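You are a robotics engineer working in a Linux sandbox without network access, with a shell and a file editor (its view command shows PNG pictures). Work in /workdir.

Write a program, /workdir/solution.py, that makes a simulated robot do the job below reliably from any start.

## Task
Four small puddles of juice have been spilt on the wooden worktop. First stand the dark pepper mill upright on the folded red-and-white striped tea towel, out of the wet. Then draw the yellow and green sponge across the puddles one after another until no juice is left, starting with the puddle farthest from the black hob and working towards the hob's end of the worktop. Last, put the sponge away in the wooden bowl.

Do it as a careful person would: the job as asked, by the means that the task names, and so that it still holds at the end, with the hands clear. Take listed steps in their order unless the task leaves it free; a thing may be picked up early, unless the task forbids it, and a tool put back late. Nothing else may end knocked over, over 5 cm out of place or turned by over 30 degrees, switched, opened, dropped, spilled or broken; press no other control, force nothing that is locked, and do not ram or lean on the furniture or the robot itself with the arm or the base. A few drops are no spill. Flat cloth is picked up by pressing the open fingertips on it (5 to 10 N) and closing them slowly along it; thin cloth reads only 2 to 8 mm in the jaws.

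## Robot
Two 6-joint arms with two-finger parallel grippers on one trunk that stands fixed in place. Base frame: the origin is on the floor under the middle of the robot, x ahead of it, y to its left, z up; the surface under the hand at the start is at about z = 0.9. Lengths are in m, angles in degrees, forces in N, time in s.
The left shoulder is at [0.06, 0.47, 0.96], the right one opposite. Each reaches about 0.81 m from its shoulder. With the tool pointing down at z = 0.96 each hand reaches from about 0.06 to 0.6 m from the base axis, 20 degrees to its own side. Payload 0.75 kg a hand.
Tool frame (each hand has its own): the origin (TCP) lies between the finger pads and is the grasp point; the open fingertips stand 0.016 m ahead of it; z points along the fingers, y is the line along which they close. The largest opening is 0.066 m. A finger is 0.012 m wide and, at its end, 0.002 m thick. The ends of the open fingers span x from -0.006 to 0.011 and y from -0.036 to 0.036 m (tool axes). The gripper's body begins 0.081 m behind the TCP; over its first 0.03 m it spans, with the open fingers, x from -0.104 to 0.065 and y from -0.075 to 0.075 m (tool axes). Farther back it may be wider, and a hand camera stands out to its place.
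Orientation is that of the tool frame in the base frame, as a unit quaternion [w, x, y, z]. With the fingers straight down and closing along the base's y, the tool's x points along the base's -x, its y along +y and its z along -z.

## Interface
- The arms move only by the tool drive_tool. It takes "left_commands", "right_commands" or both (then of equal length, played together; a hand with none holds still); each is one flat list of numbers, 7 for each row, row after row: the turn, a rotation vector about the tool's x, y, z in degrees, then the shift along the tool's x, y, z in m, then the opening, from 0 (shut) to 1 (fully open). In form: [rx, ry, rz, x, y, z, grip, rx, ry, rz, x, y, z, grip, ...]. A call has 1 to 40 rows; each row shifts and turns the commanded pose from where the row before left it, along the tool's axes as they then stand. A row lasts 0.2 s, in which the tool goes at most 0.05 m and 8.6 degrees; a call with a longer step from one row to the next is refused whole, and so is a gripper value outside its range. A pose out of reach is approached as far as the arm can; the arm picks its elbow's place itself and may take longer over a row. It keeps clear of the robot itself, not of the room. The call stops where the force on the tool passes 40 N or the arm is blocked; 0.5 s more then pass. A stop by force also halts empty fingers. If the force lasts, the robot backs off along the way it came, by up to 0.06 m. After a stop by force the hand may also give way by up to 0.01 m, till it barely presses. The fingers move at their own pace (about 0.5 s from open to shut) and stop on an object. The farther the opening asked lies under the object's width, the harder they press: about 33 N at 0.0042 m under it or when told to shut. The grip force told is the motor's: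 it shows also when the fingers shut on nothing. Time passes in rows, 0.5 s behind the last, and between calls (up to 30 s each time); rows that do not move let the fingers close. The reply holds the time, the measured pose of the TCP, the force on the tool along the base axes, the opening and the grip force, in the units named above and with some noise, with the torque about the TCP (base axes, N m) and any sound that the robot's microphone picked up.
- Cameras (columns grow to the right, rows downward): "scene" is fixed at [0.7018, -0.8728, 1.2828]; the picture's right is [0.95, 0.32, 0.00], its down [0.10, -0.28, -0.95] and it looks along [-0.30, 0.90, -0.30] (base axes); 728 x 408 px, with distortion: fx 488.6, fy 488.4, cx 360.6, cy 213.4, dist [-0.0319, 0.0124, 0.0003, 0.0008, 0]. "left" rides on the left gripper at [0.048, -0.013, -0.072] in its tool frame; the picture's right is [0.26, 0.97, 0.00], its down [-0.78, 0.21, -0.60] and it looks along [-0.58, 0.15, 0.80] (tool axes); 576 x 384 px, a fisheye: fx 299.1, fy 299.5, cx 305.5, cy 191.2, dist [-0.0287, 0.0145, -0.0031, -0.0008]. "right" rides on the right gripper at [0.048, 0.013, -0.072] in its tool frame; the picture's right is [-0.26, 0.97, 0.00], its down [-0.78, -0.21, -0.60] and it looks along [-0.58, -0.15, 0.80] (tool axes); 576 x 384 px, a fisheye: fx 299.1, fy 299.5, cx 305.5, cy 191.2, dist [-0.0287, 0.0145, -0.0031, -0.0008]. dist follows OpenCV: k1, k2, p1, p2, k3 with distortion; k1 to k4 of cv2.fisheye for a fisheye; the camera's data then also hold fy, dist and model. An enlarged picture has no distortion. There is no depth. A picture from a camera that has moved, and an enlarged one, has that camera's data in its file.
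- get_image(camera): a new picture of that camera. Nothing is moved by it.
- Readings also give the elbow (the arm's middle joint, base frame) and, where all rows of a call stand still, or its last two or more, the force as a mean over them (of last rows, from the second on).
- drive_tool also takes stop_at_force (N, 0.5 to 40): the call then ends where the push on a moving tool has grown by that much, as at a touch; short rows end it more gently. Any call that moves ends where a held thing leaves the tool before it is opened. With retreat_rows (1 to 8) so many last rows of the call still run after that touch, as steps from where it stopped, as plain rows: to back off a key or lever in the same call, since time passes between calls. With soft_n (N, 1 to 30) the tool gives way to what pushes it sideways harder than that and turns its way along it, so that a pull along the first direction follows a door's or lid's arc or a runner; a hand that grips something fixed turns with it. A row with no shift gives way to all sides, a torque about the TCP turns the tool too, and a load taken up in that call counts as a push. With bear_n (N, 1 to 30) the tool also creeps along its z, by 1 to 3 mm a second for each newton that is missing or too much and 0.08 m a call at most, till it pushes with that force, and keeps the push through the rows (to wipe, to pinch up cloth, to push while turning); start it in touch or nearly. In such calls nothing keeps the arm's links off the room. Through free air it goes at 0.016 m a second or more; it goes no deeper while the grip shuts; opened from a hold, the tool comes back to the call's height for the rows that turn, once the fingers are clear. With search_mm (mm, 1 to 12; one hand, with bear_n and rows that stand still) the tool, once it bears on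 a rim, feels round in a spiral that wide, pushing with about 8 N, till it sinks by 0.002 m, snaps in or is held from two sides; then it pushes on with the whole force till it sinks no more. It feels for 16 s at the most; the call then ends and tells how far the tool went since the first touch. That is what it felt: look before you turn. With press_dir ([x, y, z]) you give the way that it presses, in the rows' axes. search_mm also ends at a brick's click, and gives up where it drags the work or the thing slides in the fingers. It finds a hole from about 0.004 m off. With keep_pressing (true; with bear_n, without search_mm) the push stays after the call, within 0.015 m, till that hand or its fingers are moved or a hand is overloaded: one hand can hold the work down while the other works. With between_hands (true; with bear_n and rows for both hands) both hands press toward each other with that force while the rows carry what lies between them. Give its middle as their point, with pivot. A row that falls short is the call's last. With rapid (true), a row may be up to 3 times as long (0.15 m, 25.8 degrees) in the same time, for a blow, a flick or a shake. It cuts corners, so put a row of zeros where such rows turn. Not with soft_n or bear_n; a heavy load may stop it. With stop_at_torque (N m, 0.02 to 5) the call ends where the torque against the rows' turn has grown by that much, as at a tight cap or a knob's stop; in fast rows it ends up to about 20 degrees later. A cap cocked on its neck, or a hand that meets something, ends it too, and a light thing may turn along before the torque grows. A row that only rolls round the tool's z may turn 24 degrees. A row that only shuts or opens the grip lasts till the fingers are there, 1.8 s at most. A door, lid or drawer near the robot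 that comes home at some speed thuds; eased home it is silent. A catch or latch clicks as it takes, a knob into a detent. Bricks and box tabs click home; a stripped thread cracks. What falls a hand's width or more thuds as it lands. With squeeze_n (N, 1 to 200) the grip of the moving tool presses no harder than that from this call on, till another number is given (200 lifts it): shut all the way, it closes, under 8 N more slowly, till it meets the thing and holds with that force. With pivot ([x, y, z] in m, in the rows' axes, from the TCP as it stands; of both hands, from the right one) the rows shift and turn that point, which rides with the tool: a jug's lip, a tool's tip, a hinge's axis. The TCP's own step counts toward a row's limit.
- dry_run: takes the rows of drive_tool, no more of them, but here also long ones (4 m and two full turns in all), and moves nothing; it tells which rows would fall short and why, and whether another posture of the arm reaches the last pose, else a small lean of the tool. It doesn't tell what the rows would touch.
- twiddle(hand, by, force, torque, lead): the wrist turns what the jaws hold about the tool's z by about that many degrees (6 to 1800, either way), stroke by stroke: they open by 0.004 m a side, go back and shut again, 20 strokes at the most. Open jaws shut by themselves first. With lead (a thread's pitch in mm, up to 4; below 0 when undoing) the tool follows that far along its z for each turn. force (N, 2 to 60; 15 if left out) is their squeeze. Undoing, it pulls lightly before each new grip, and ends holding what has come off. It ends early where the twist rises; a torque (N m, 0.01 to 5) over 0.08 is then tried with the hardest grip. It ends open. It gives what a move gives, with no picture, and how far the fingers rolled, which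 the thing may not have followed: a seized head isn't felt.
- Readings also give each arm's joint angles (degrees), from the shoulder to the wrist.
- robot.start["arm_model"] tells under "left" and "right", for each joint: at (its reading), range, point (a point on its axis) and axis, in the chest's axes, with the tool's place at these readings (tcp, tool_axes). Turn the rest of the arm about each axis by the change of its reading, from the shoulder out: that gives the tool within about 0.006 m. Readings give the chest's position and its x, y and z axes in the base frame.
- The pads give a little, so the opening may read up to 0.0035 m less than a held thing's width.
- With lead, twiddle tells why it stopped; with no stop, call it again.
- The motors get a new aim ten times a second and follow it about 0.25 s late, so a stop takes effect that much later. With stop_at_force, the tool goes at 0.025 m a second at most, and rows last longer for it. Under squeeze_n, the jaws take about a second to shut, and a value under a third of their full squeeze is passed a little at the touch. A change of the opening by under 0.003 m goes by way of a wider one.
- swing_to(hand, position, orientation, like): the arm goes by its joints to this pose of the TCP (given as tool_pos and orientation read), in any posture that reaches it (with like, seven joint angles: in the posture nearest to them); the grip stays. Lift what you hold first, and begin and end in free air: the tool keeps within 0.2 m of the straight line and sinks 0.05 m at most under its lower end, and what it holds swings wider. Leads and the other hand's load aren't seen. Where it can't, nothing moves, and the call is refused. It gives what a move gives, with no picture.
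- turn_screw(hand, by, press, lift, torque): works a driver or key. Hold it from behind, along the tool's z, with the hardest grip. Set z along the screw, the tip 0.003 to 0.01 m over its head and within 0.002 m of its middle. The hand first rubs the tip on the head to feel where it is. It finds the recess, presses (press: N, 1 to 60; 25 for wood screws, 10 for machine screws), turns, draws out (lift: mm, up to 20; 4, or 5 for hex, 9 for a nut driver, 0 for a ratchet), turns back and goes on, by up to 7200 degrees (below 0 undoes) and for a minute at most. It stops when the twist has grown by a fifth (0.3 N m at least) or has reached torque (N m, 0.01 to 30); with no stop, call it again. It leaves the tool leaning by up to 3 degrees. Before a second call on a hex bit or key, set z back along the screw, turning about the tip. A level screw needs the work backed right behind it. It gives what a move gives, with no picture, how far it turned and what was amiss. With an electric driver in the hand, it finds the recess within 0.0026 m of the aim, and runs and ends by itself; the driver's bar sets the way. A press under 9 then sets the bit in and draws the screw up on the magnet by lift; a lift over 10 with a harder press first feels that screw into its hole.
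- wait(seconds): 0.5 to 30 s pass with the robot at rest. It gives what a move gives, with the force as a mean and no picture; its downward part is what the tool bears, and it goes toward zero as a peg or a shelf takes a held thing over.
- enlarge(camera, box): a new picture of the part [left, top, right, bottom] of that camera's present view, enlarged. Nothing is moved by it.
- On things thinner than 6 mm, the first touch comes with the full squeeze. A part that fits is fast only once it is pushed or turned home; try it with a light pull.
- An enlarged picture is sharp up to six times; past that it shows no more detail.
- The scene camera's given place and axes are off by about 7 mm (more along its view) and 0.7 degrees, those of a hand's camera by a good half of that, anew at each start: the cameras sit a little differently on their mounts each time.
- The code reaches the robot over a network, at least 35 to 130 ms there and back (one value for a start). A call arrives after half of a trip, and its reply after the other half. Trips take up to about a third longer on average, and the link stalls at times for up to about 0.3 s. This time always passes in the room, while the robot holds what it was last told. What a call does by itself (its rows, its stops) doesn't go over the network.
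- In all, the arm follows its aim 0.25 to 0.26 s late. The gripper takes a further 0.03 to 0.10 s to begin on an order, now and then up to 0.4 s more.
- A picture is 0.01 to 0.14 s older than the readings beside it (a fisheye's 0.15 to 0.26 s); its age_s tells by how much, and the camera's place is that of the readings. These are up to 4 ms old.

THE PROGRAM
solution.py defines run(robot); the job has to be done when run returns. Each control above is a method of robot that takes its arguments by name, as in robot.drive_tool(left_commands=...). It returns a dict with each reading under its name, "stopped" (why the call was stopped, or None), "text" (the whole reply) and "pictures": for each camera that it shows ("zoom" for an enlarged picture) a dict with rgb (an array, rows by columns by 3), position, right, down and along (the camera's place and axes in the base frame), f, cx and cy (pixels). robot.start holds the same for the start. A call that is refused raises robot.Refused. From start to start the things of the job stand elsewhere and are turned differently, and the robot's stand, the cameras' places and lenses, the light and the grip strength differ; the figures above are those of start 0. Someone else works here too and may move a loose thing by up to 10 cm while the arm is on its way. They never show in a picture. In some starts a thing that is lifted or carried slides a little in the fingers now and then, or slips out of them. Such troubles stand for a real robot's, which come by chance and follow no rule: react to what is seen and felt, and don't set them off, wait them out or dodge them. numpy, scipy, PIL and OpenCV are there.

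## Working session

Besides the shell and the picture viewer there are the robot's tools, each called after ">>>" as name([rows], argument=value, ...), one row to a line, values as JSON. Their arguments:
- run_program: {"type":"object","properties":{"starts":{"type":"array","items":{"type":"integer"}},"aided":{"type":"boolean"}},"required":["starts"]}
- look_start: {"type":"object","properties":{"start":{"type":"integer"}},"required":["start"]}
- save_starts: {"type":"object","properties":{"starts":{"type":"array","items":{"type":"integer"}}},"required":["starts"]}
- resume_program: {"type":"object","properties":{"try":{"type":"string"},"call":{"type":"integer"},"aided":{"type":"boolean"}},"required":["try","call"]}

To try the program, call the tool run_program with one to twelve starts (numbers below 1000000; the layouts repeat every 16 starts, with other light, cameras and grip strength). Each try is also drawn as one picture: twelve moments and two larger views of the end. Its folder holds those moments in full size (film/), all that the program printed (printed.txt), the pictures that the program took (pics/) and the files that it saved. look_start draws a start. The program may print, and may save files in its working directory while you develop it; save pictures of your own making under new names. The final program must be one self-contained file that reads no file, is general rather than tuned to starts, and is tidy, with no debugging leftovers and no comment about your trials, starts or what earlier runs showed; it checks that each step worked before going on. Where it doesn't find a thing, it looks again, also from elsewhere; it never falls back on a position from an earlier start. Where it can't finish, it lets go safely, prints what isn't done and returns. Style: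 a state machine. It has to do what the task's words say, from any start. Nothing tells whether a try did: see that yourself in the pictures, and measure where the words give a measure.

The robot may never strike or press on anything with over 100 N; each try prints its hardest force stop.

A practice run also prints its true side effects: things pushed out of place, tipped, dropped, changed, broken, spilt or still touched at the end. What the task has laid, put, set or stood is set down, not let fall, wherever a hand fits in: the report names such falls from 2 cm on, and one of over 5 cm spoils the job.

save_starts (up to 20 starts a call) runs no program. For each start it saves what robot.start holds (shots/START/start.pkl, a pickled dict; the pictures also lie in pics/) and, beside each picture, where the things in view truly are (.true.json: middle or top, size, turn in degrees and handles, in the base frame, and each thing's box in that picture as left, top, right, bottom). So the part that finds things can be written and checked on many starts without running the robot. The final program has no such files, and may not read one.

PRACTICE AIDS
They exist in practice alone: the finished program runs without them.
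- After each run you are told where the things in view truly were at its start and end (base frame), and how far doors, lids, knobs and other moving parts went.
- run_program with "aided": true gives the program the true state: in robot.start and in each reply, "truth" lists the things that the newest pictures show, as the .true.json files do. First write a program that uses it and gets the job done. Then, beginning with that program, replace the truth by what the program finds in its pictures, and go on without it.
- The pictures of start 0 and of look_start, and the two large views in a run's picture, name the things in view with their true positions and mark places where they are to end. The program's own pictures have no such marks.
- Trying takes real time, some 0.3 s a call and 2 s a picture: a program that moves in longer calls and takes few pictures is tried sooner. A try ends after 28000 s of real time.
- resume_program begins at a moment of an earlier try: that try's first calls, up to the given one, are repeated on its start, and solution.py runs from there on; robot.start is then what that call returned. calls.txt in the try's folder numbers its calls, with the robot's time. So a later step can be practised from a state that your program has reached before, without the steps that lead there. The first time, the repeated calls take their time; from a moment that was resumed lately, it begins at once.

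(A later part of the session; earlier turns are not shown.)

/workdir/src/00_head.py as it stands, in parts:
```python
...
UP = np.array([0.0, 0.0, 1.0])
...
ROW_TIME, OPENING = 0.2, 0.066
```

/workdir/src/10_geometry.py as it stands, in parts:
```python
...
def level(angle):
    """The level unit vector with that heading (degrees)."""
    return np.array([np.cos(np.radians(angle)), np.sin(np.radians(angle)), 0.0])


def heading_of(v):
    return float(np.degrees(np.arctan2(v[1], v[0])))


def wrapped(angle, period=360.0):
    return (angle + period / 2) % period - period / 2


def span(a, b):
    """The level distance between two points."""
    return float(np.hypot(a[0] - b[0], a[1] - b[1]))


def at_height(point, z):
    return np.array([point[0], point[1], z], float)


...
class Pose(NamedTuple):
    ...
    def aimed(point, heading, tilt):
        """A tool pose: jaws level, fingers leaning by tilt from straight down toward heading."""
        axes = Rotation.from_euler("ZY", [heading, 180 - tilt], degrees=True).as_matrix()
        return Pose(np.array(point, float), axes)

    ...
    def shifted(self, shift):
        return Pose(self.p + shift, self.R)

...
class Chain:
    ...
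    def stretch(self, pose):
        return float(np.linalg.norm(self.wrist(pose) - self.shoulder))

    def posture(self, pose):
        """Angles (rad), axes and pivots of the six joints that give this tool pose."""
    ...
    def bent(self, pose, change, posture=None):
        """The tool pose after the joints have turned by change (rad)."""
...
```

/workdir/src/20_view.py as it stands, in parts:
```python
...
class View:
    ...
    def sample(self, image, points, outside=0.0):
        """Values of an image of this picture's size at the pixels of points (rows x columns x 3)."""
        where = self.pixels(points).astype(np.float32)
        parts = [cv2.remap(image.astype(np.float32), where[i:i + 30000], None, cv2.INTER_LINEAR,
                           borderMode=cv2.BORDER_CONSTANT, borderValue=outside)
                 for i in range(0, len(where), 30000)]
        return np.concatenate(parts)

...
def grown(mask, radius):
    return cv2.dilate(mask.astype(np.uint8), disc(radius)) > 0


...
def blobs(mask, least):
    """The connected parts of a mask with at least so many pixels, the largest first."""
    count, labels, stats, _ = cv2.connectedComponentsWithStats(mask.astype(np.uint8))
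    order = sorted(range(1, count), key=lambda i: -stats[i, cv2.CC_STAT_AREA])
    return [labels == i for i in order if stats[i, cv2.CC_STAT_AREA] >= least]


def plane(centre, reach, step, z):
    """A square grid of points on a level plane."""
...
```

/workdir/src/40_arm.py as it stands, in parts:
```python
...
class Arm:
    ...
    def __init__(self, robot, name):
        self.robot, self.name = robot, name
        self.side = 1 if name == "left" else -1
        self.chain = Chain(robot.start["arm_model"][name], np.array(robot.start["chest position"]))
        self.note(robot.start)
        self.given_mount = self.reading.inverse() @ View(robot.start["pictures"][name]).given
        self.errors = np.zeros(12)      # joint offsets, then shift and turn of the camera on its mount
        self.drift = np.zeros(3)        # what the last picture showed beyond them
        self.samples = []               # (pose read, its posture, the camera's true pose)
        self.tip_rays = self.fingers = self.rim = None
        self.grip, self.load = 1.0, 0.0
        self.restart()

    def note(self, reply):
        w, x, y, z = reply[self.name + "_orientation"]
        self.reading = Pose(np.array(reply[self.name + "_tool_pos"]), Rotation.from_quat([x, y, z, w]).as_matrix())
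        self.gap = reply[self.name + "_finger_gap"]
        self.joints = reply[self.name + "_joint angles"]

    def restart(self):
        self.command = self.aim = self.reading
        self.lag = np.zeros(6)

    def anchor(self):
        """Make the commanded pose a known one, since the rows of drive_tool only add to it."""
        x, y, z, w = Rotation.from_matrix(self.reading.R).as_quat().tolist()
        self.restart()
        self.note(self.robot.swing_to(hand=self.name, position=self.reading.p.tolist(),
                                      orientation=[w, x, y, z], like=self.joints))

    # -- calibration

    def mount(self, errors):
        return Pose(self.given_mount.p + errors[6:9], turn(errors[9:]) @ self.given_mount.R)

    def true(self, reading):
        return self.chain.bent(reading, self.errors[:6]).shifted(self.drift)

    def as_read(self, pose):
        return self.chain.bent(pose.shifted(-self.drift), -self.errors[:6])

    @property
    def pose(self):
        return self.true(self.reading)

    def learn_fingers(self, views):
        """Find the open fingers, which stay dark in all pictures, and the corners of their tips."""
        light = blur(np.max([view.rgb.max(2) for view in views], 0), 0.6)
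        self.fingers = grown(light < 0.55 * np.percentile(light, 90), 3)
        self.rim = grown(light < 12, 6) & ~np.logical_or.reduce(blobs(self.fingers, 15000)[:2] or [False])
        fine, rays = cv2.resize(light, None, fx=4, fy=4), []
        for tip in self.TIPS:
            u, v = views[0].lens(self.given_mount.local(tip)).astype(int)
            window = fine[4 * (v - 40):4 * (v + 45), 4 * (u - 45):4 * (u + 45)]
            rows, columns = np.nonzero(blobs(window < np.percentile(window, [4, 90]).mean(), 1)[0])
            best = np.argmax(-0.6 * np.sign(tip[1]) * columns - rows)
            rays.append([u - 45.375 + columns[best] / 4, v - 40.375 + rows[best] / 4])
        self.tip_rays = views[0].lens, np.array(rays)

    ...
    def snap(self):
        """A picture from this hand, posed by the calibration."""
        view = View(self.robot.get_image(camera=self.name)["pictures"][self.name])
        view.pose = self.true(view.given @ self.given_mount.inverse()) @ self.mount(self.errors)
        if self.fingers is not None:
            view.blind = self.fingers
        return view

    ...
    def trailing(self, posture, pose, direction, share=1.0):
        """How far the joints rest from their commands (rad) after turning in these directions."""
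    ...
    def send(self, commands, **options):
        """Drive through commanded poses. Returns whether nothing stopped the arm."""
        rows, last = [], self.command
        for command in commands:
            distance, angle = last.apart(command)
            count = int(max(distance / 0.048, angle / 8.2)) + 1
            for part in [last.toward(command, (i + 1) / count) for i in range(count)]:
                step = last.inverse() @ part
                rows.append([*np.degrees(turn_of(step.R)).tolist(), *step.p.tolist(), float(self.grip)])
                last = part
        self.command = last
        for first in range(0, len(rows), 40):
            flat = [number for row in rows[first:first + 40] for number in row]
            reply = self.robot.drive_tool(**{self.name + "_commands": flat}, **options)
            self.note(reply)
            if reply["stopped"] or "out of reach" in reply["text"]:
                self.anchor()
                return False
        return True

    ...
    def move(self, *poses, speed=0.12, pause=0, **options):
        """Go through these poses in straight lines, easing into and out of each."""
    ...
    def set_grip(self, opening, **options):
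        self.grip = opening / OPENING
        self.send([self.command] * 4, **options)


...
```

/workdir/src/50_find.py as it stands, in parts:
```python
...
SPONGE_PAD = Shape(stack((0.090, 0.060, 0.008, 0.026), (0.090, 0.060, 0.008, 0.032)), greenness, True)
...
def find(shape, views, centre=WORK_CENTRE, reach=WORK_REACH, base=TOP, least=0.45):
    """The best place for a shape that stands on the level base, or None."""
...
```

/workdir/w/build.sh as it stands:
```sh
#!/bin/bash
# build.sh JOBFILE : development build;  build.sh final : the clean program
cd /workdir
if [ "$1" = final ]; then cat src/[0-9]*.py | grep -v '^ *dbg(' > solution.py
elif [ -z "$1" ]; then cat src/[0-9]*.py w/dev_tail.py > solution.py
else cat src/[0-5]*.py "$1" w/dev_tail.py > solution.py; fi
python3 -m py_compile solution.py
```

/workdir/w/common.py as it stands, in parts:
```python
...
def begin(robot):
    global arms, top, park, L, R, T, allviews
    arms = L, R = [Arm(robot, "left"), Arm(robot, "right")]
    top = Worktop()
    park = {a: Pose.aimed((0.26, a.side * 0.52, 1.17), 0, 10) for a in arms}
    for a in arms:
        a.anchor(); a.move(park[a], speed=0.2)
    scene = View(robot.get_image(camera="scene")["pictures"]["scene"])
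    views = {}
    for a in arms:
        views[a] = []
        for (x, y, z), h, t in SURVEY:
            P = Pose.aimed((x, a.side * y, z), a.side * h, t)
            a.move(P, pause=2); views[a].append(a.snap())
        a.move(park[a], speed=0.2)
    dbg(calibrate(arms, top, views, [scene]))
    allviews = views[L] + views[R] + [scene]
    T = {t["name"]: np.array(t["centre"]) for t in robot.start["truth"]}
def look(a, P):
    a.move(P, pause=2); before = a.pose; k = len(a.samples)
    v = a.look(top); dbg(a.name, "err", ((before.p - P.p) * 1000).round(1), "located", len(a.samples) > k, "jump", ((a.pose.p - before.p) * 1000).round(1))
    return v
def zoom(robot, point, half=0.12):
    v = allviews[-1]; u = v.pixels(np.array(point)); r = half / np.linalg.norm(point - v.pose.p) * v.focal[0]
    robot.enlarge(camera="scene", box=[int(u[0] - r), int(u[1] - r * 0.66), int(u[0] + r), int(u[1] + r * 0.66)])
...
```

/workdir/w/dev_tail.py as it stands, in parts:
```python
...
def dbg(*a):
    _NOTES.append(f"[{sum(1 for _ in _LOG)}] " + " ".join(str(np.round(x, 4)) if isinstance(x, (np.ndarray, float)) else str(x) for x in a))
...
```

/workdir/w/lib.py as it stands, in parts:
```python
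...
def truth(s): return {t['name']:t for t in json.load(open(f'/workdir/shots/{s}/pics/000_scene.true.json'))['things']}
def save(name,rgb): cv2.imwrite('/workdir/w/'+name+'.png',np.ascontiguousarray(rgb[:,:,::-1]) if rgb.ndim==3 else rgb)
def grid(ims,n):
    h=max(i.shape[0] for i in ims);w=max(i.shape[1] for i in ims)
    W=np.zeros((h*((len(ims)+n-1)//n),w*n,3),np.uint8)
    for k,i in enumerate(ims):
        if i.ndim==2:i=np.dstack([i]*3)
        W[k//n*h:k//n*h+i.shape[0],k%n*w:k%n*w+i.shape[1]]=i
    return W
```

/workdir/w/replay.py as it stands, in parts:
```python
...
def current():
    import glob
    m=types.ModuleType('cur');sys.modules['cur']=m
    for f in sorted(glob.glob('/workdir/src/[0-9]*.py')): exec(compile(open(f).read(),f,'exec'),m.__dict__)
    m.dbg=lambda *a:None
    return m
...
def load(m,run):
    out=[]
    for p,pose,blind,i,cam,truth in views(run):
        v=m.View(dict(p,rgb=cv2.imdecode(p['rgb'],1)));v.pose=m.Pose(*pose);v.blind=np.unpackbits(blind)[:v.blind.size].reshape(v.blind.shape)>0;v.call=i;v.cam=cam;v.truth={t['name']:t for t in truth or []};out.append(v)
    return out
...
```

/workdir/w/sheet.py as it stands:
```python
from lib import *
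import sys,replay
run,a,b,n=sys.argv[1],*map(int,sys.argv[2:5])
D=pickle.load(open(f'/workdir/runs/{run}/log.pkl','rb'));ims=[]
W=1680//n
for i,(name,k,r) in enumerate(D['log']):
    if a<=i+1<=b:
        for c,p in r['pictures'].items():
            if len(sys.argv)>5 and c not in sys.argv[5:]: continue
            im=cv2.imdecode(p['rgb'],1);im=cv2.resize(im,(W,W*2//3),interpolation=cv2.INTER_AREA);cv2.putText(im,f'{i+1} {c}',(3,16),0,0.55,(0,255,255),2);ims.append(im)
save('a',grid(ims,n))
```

View /workdir/w/a.png

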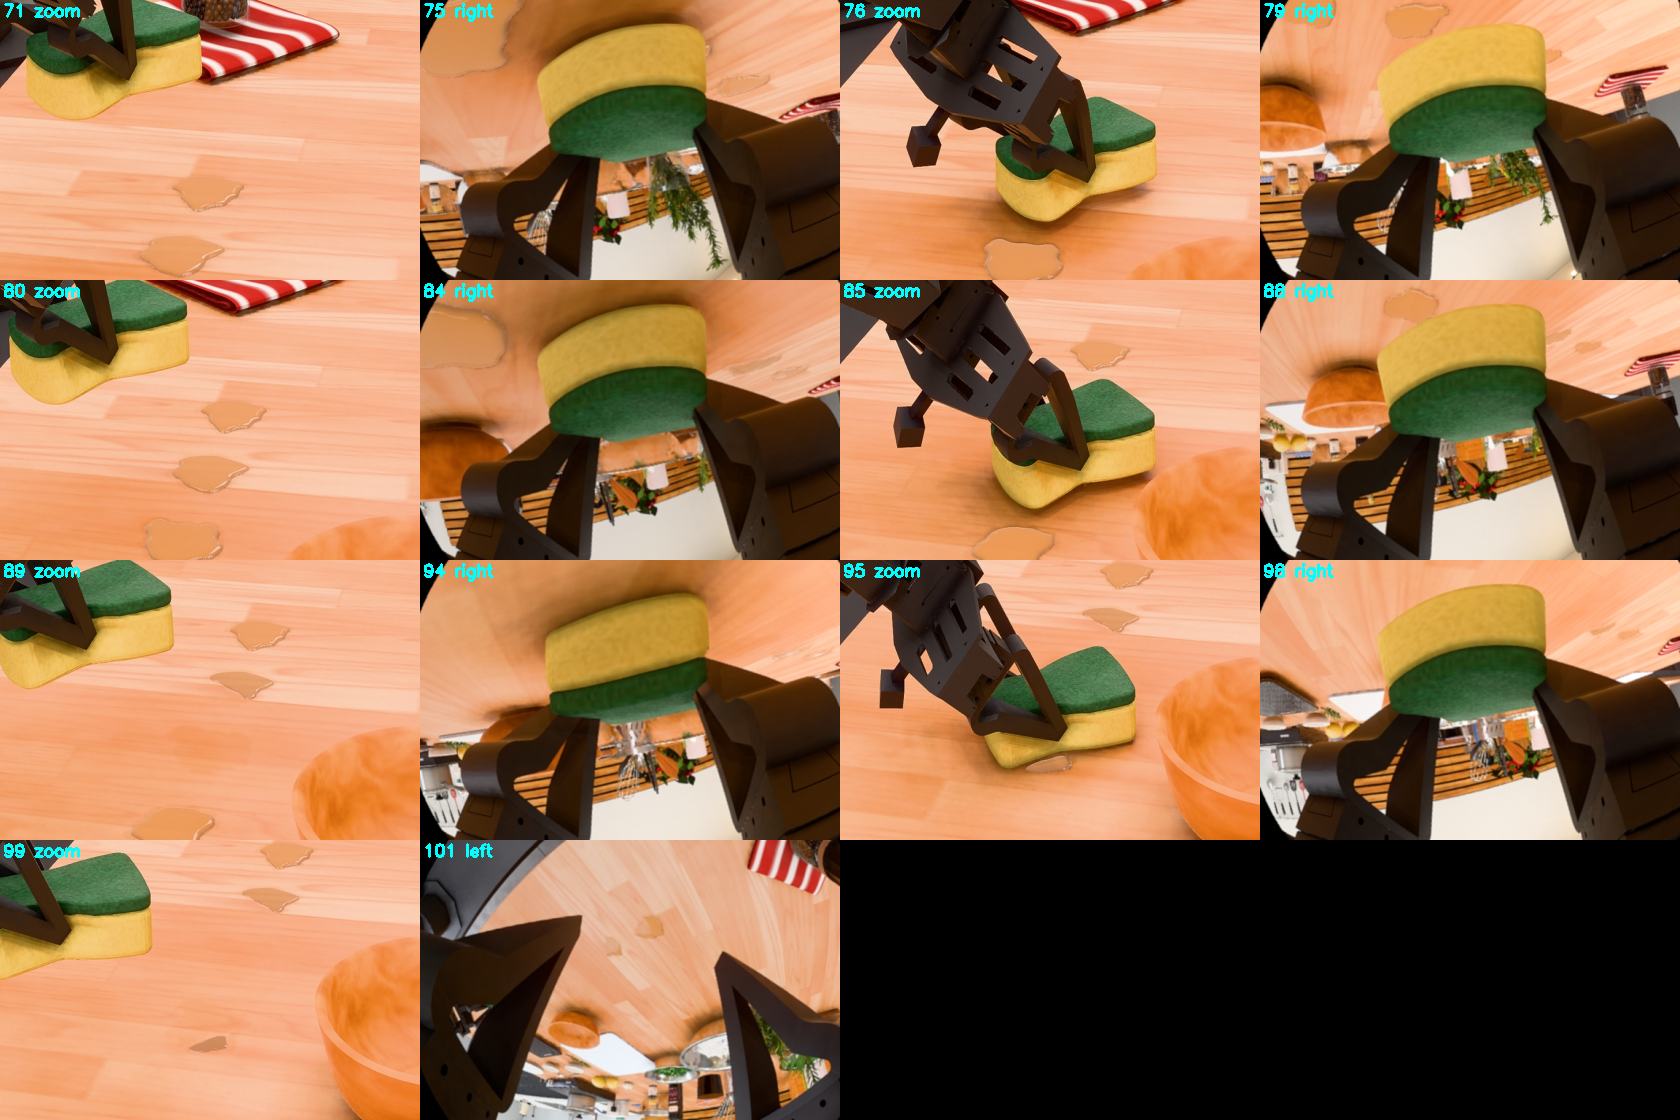

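```bash
cd /workdir && python3 - <<'E'
s=open('src/40_arm.py').read()
a=s.index("    def restart(self):");b=s.index("    # -- calibration")
s=s[:a]+'''    def anchor(self):
        """Make the commanded pose a known one, since the rows of drive_tool only add to it."""
        for _ in range(4):
            self.aim, posture = self.reading, self.chain.posture(self.reading)
            self.lag = self.trailing(posture, self.aim, 0)
            self.command = self.chain.bent(self.aim, -self.lag, posture)
            x, y, z, w = Rotation.from_matrix(self.command.R).as_quat().tolist()
            try:
                reply = self.robot.swing_to(hand=self.name, position=self.command.p.tolist(),
                                            orientation=[w, x, y, z], like=self.joints)
            except self.robot.Refused:
                dbg("anchor refused")
                return
            self.note(reply)
            if not reply["stopped"]:
                return

'''+s[b:]
s=s.replace("        self.restart()\n","        self.anchor()\n")
s=s.replace("        self.tip_rays = self.fingers = self.rim = None\n","        self.tip_rays = self.fingers = None\n")
s=s.replace("        self.rim = grown(light < 12, 6) & ~np.logical_or.reduce(blobs(self.fingers, 15000)[:2] or [False])\n","")
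s=s.replace('''        self.send([self.command] * 4, **options)''','''        self.send([self.command], **options)''')
open('src/40_arm.py','w').write(s)
E
cd w && sed -i 's/a.anchor(); //' common.py && cat > job2.py <<'E'
def yaw_true(robot):
    t = robot.truth["sponge"]; c = np.array(t["corners"]); a, b = c[1] - c[0], c[2] - c[1]
    return t["centre"], round(heading_of(a if span(a, [0, 0]) > span(b, [0, 0]) else b) % 180), t["top_z"]
def run(robot):
    begin(robot)
    s = find(SPONGE_PAD, allviews, least=0.2)
    for depth, opening, close in ((0.004, 0.05, 0), (0.008, 0.05, 0), (0.008, 0.05, 0.015)):
        a = min(arms, key=lambda a: span(a.chain.shoulder, s.p) - 0.05 * (a is R))
        r = heading_of(s.p - a.chain.shoulder); D = span(a.chain.shoulder, s.p); tilt = 57
        room = np.degrees(np.arccos(np.clip((D * D + 0.168 ** 2 - 0.572 ** 2) / (2 * D * 0.168), -1, 1)))
        want = wrapped(40 - s.yaw, 180)
        if abs(want) < 25: want = 50
        want = np.clip(want, -50, 50); h = r - np.sign(want) * min(room, 25)
        v = look(a, Pose.aimed(at_height(s.p - 0.09 * level(h), 1.02), h, 45))
        s = find(SPONGE_PAD, [v], s.p, 0.12, least=0.2); dbg(a.name, s, want, room, yaw_true(robot))
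        a.set_grip(opening)
        G = Pose.aimed(at_height(s.p - 0.008 * level(h), 0.932 + 0.018 - depth), h, tilt)
        a.move(G.shifted(0.025 * UP), speed=0.08); a.move(G, speed=0.03, pause=1); dbg("at", (a.pose.p - G.p) * 1000)
        if close: a.set_grip(opening - close)
        a.snap(); zoom(robot, at_height(s.p, 0.93), 0.1); dbg(yaw_true(robot))
        goal = s.p - level(r) * (0.04 if D > 0.69 else 0)
        E = Pose.aimed(at_height(goal - 0.008 * level(h + want), G.p[2]), h + want, tilt)
        a.move(E, speed=0.06, pause=1); dbg("at", (a.pose.p - E.p) * 1000, a.chain.stretch(E), "goal", goal, s.yaw + want)
        a.snap(); zoom(robot, at_height(s.p, 0.93), 0.1); dbg(yaw_true(robot))
        if close: a.set_grip(opening)
        a.move(E.shifted(0.03 * UP - 0.01 * level(r)), speed=0.05); a.set_grip(OPENING)
        v = look(a, Pose.aimed(at_height(goal - 0.12 * level(r), 1.04), r, 40))
        s = find(SPONGE_PAD, [v], s.p, 0.12, least=0.2); dbg(a.name, s, yaw_true(robot))
        a.move(park[a], speed=0.2)
E
cat common.py job2.py > job.py; ./build.sh w/job.py
```

```text
(no output)
```

>>> run_program(starts=[4,12], aided=true)

```text
start 4: the program ran to its end; ended at 137 s after 70 calls; force stops 0; side effects: none; picture: runs/009_start4/film.png
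truly, at the start (base frame, m): pepper mill middle [0.582, 0.272, 0.937], turned -40.0 degrees; folded tea towel middle [0.395, 0.482, 0.908], turned 166.0 degrees; sponge middle [0.596, -0.048, 0.916]; wooden bowl middle [0.572, -0.246, 0.931], turned -86.0 degrees; kitchen scale tare button middle [0.534, -0.525, 0.919], slid to -0.0 (shut 0.0, open 0.002); kitchen scale middle [0.62, -0.47, 0.909], turned -90.0 degrees; ramekin middle [0.57, -0.66, 0.923], turned -90.0 degrees
truly, at the end (base frame, m): pepper mill middle [0.582, 0.272, 0.937], turned -40.0 degrees; folded tea towel middle [0.395, 0.482, 0.908], turned 166.0 degrees; sponge middle [0.587, -0.054, 0.916]; wooden bowl middle [0.572, -0.246, 0.931], turned -86.0 degrees; kitchen scale tare button middle [0.534, -0.525, 0.919], slid to -0.0 (shut 0.0, open 0.002); ramekin middle [0.57, -0.66, 0.923], turned -90.0 degrees; head of the pepper mill middle [0.582, 0.272, 1.004], turned to 0.0 degrees (shut 0.0, open 360.0)
truly, parts that move: kitchen scale tare button slides from 0 (shut) to 2 (open) mm: -0 at the start, -0 to -0 on the way, -0 at the end; head of the pepper mill turns from 0 (shut) to 360 (open) degrees: 0 at the start, 0 to 0 on the way, 0 at the end

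start 12: the program ran to its end; ended at 147 s after 71 calls; force stops 0; side effects: none; picture: runs/009_start12/film.png
truly, at the start (base frame, m): pepper mill middle [0.582, 0.222, 0.937], turned -40.0 degrees; folded tea towel middle [0.38, 0.301, 0.908], turned 75.0 degrees; sponge middle [0.63, 0.003, 0.916]; wooden bowl middle [0.564, -0.306, 0.931], turned -41.0 degrees
truly, at the end (base frame, m): pepper mill middle [0.582, 0.222, 0.937], turned -40.0 degrees; folded tea towel middle [0.38, 0.301, 0.908], turned 75.0 degrees; sponge middle [0.57, -0.059, 0.916]; wooden bowl middle [0.564, -0.306, 0.931], turned -41.0 degrees; kitchen scale tare button middle [0.534, -0.575, 0.919], slid to -0.0 (shut 0.0, open 0.002); ramekin middle [0.57, -0.71, 0.923], turned -90.0 degrees; kitchen scale middle [0.62, -0.52, 0.909], turned -90.0 degrees
truly, parts that move: head of the pepper mill turns from 0 (shut) to 360 (open) degrees: 0 at the start, 0 to 0 on the way, 0 at the end; kitchen scale tare button slides from 0 (shut) to 2 (open) mm: -0 at the start, -0 to -0 on the way, -0 at the end
```

```bash
cd /workdir/w && cat ../runs/009_start4/notes.txt ../runs/009_start12/notes.txt; python3 sheet.py 009_start4 24 110 4 zoom
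```

```text
[23] True
[25] right err [0.4 1.3 2.1] located True jump [-0.3 -2.5 -1. ]
[25] right Sighting(p=array([ 0.59422224, -0.05030208,  0.9       ]), yaw=np.float64(-30.211620787235045), quality=0.9992119669914246) 50.0 44.1013 ([0.596, -0.048, 0.916], 150, 0.932)
[28] at [ 0.9718 -0.8361  1.7319]
[30] ([0.596, -0.048, 0.916], 149, 0.932)
[31] at [1.0711 0.3106 2.4002] 0.534 goal [ 0.5942 -0.0503  0.9   ] 19.7884
[33] ([0.595, -0.046, 0.916], 16, 0.932)
[37] right err [-1.4 -1.7 -3.7] located True jump [0.4 1.5 0.6]
[37] right Sighting(p=array([ 0.59179304, -0.05047934,  0.9       ]), yaw=np.float64(18.204231828152082), quality=0.9908068180084229) ([0.593, -0.048, 0.916], 18, 0.932)
[40] right err [-0.8  1.9  1.4] located True jump [ 0.1 -1.1 -0.5]
[40] right Sighting(p=array([ 0.59102397, -0.04942133,  0.9       ]), yaw=np.float64(18.910989798688224), quality=0.999096155166626) 50 45.3551 ([0.593, -0.048, 0.916], 18, 0.932)
[43] at [ 0.5993 -2.0819  2.2353]
[45] ([0.593, -0.047, 0.916], 18, 0.932)
[46] at [0.81   1.5698 4.3164] 0.5314 goal [ 0.591  -0.0494  0.9   ] 68.911
[48] ([0.59, -0.044, 0.916], 63, 0.932)
[52] right err [-1.5 -2.8 -2.4] located True jump [-0.2  1.   0.2]
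[52] right Sighting(p=array([ 0.58404104, -0.05075093,  0.9       ]), yaw=np.float64(67.5893522078273), quality=0.9904155731201172) ([0.585, -0.048, 0.916], 68, 0.932)
[55] right err [-1.2  0.7  0.1] located True jump [0.3 0.  0.1]
[55] right Sighting(p=array([ 0.58432499, -0.05136057,  0.9       ]), yaw=np.float64(68.1016631423134), quality=0.9901038408279419) -27.5894 47.7836 ([0.585, -0.048, 0.916], 68, 0.932)
[58] at [-1.5519  1.4527  3.9812]
[61] ([0.585, -0.048, 0.916], 68, 0.932)
[62] at [-0.3931 -0.4363  5.0389] 0.504 goal [ 0.5843 -0.0514  0.9   ] 40.5123
[64] ([0.588, -0.051, 0.916], 47, 0.932)
[69] right err [-1.3 -1.5 -3.2] located True jump [-0.1  0.1 -0. ]
[69] right Sighting(p=array([ 0.58601774, -0.05644906,  0.9       ]), yaw=np.float64(42.99066790078533), quality=0.9893475770950317) ([0.587, -0.054, 0.916], 43, 0.932)
[70] cpu 26.5242
[23] True
[25] right err [1.2 2.1 0.9] located True jump [-1.2 -1.2 -0.4]
[25] right Sighting(p=array([0.62732207, 0.00396356, 0.9       ]), yaw=np.float64(104.61108247799778), quality=0.9968467354774475) -50.0 0.0 ([0.63, 0.003, 0.916], 104, 0.932)
[28] at [0.5911 0.6823 0.749 ]
[30] ([0.63, 0.003, 0.916], 105, 0.932)
[31] at [-2.2673 -0.6685  1.3118] 0.6089 goal [ 0.5967 -0.0217  0.9   ] 54.6111
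[33] ([0.605, -0.026, 0.916], 59, 0.933)
[38] right err [-1.1  0.7  0.3] located True jump [0.3 0.5 0.4]
[38] right Sighting(p=array([ 0.57344121, -0.05430224,  0.9       ]), yaw=np.float64(74.29295088722522), quality=0.9890058040618896) ([0.576, -0.056, 0.916], 74, 0.932)
[41] right err [-0.1  0.8 -0.3] located True jump [ 0.5  0.4 -0.6]
[41] right Sighting(p=array([ 0.57374214, -0.05511224,  0.9       ]), yaw=np.float64(74.18793963613057), quality=0.9966606497764587) -34.293 51.7403 ([0.576, -0.056, 0.916], 74, 0.932)
[44] at [-1.3203  2.0272  2.3867]
[46] ([0.576, -0.056, 0.916], 74, 0.932)
[47] at [1.0464 1.2899 4.2945] 0.4963 goal [ 0.5737 -0.0551  0.9   ] 39.895
[49] ([0.579, -0.059, 0.916], 45, 0.932)
[53] right err [-1.1 -1.1 -0.4] located True jump [0.  0.1 0.6]
[53] right Sighting(p=array([ 0.57405048, -0.05813205,  0.9       ]), yaw=np.float64(41.941576325976094), quality=0.9898321628570557) ([0.577, -0.06, 0.916], 42, 0.932)
[56] right err [-0.6  1.3 -0.4] located True jump [-0.8 -0.5  0.1]
[56] right Sighting(p=array([ 0.57357908, -0.05760922,  0.9       ]), yaw=np.float64(42.049117987095364), quality=0.9974610805511475) 50 52.4434 ([0.577, -0.06, 0.916], 42, 0.932)
[59] at [ 1.7671 -1.1208  3.0545]
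[62] ([0.577, -0.059, 0.916], 42, 0.932)
[63] at [0.9885 0.6585 4.5451] 0.5131 goal [ 0.5736 -0.0576  0.9   ] 92.0491
[65] ([0.574, -0.057, 0.916], 84, 0.933)
[70] right err [-0.5 -1.1 -0.3] located True jump [ 0.6  0.6 -0.1]
[70] right Sighting(p=array([ 0.56740834, -0.05730251,  0.9       ]), yaw=np.float64(88.62050966564918), quality=0.9839854836463928) ([0.57, -0.059, 0.916], 88, 0.932)
[71] cpu 27.3269
```

View /workdir/w/a.png

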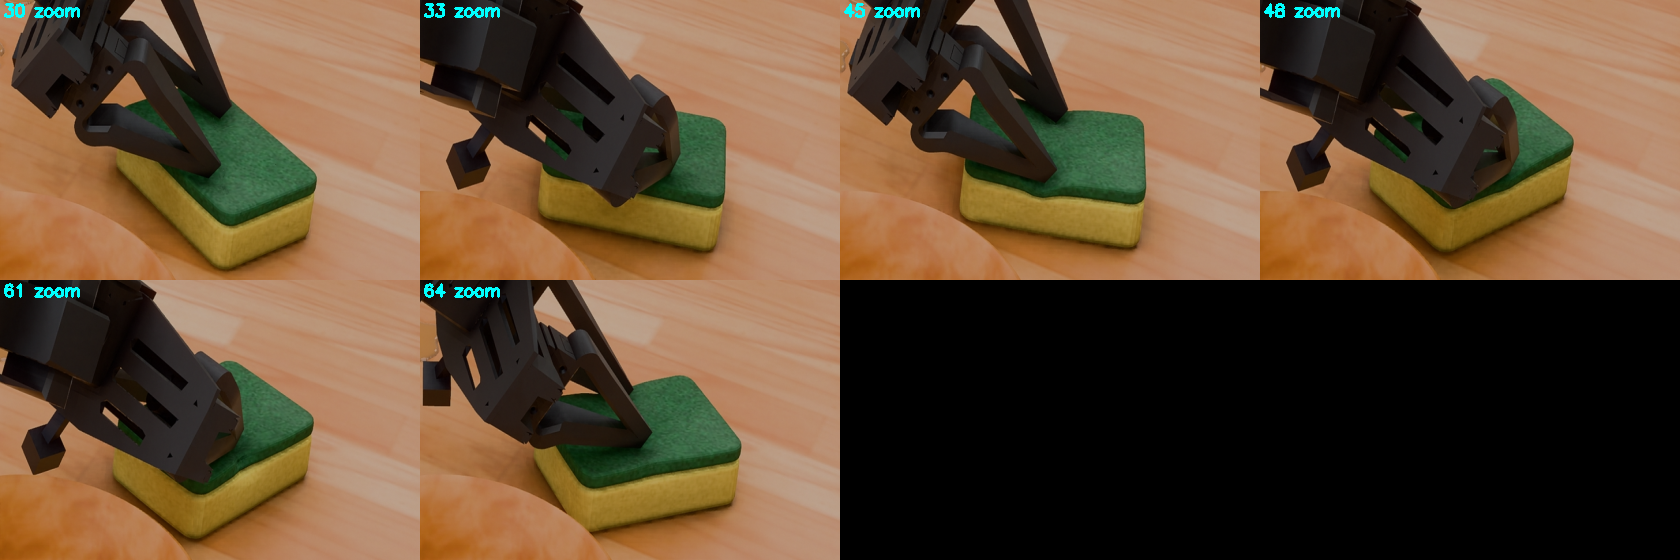

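```bash
cd /workdir/w && python3 replay.py 008_start14 009_start4 009_start12 && cat > t.py <<'E'
from lib import *
import replay
m=replay.current();ims=[]
for run in ('008_start14','009_start4'):
    V=replay.load(m,run)
    G=m.plane((0.9,0.0),(0.8,1.6),0.008,0.9)
    for i in (0,1,2,3,4,5,6,7,8):
        v=V[i]
        ims.append((v.sample(v.rgb*~v.blind[...,None]+np.array([0,0,255])*v.blind[...,None],G)).astype(np.uint8)[::-1,::-1].copy())
A=grid(ims,4)
save('a',A)
save('b',grid([cv2.resize(V[i].rgb[::-1,::-1],None,fx=1.4,fy=1.4) for i in (1,4,5,8)],2))
E
python3 t.py
```

```text
exc AttributeError("'NoneType' object has no attribute 'get'")
exc TypeError("'NoneType' object is not subscriptable")
exc TypeError("'NoneType' object is not subscriptable")
```

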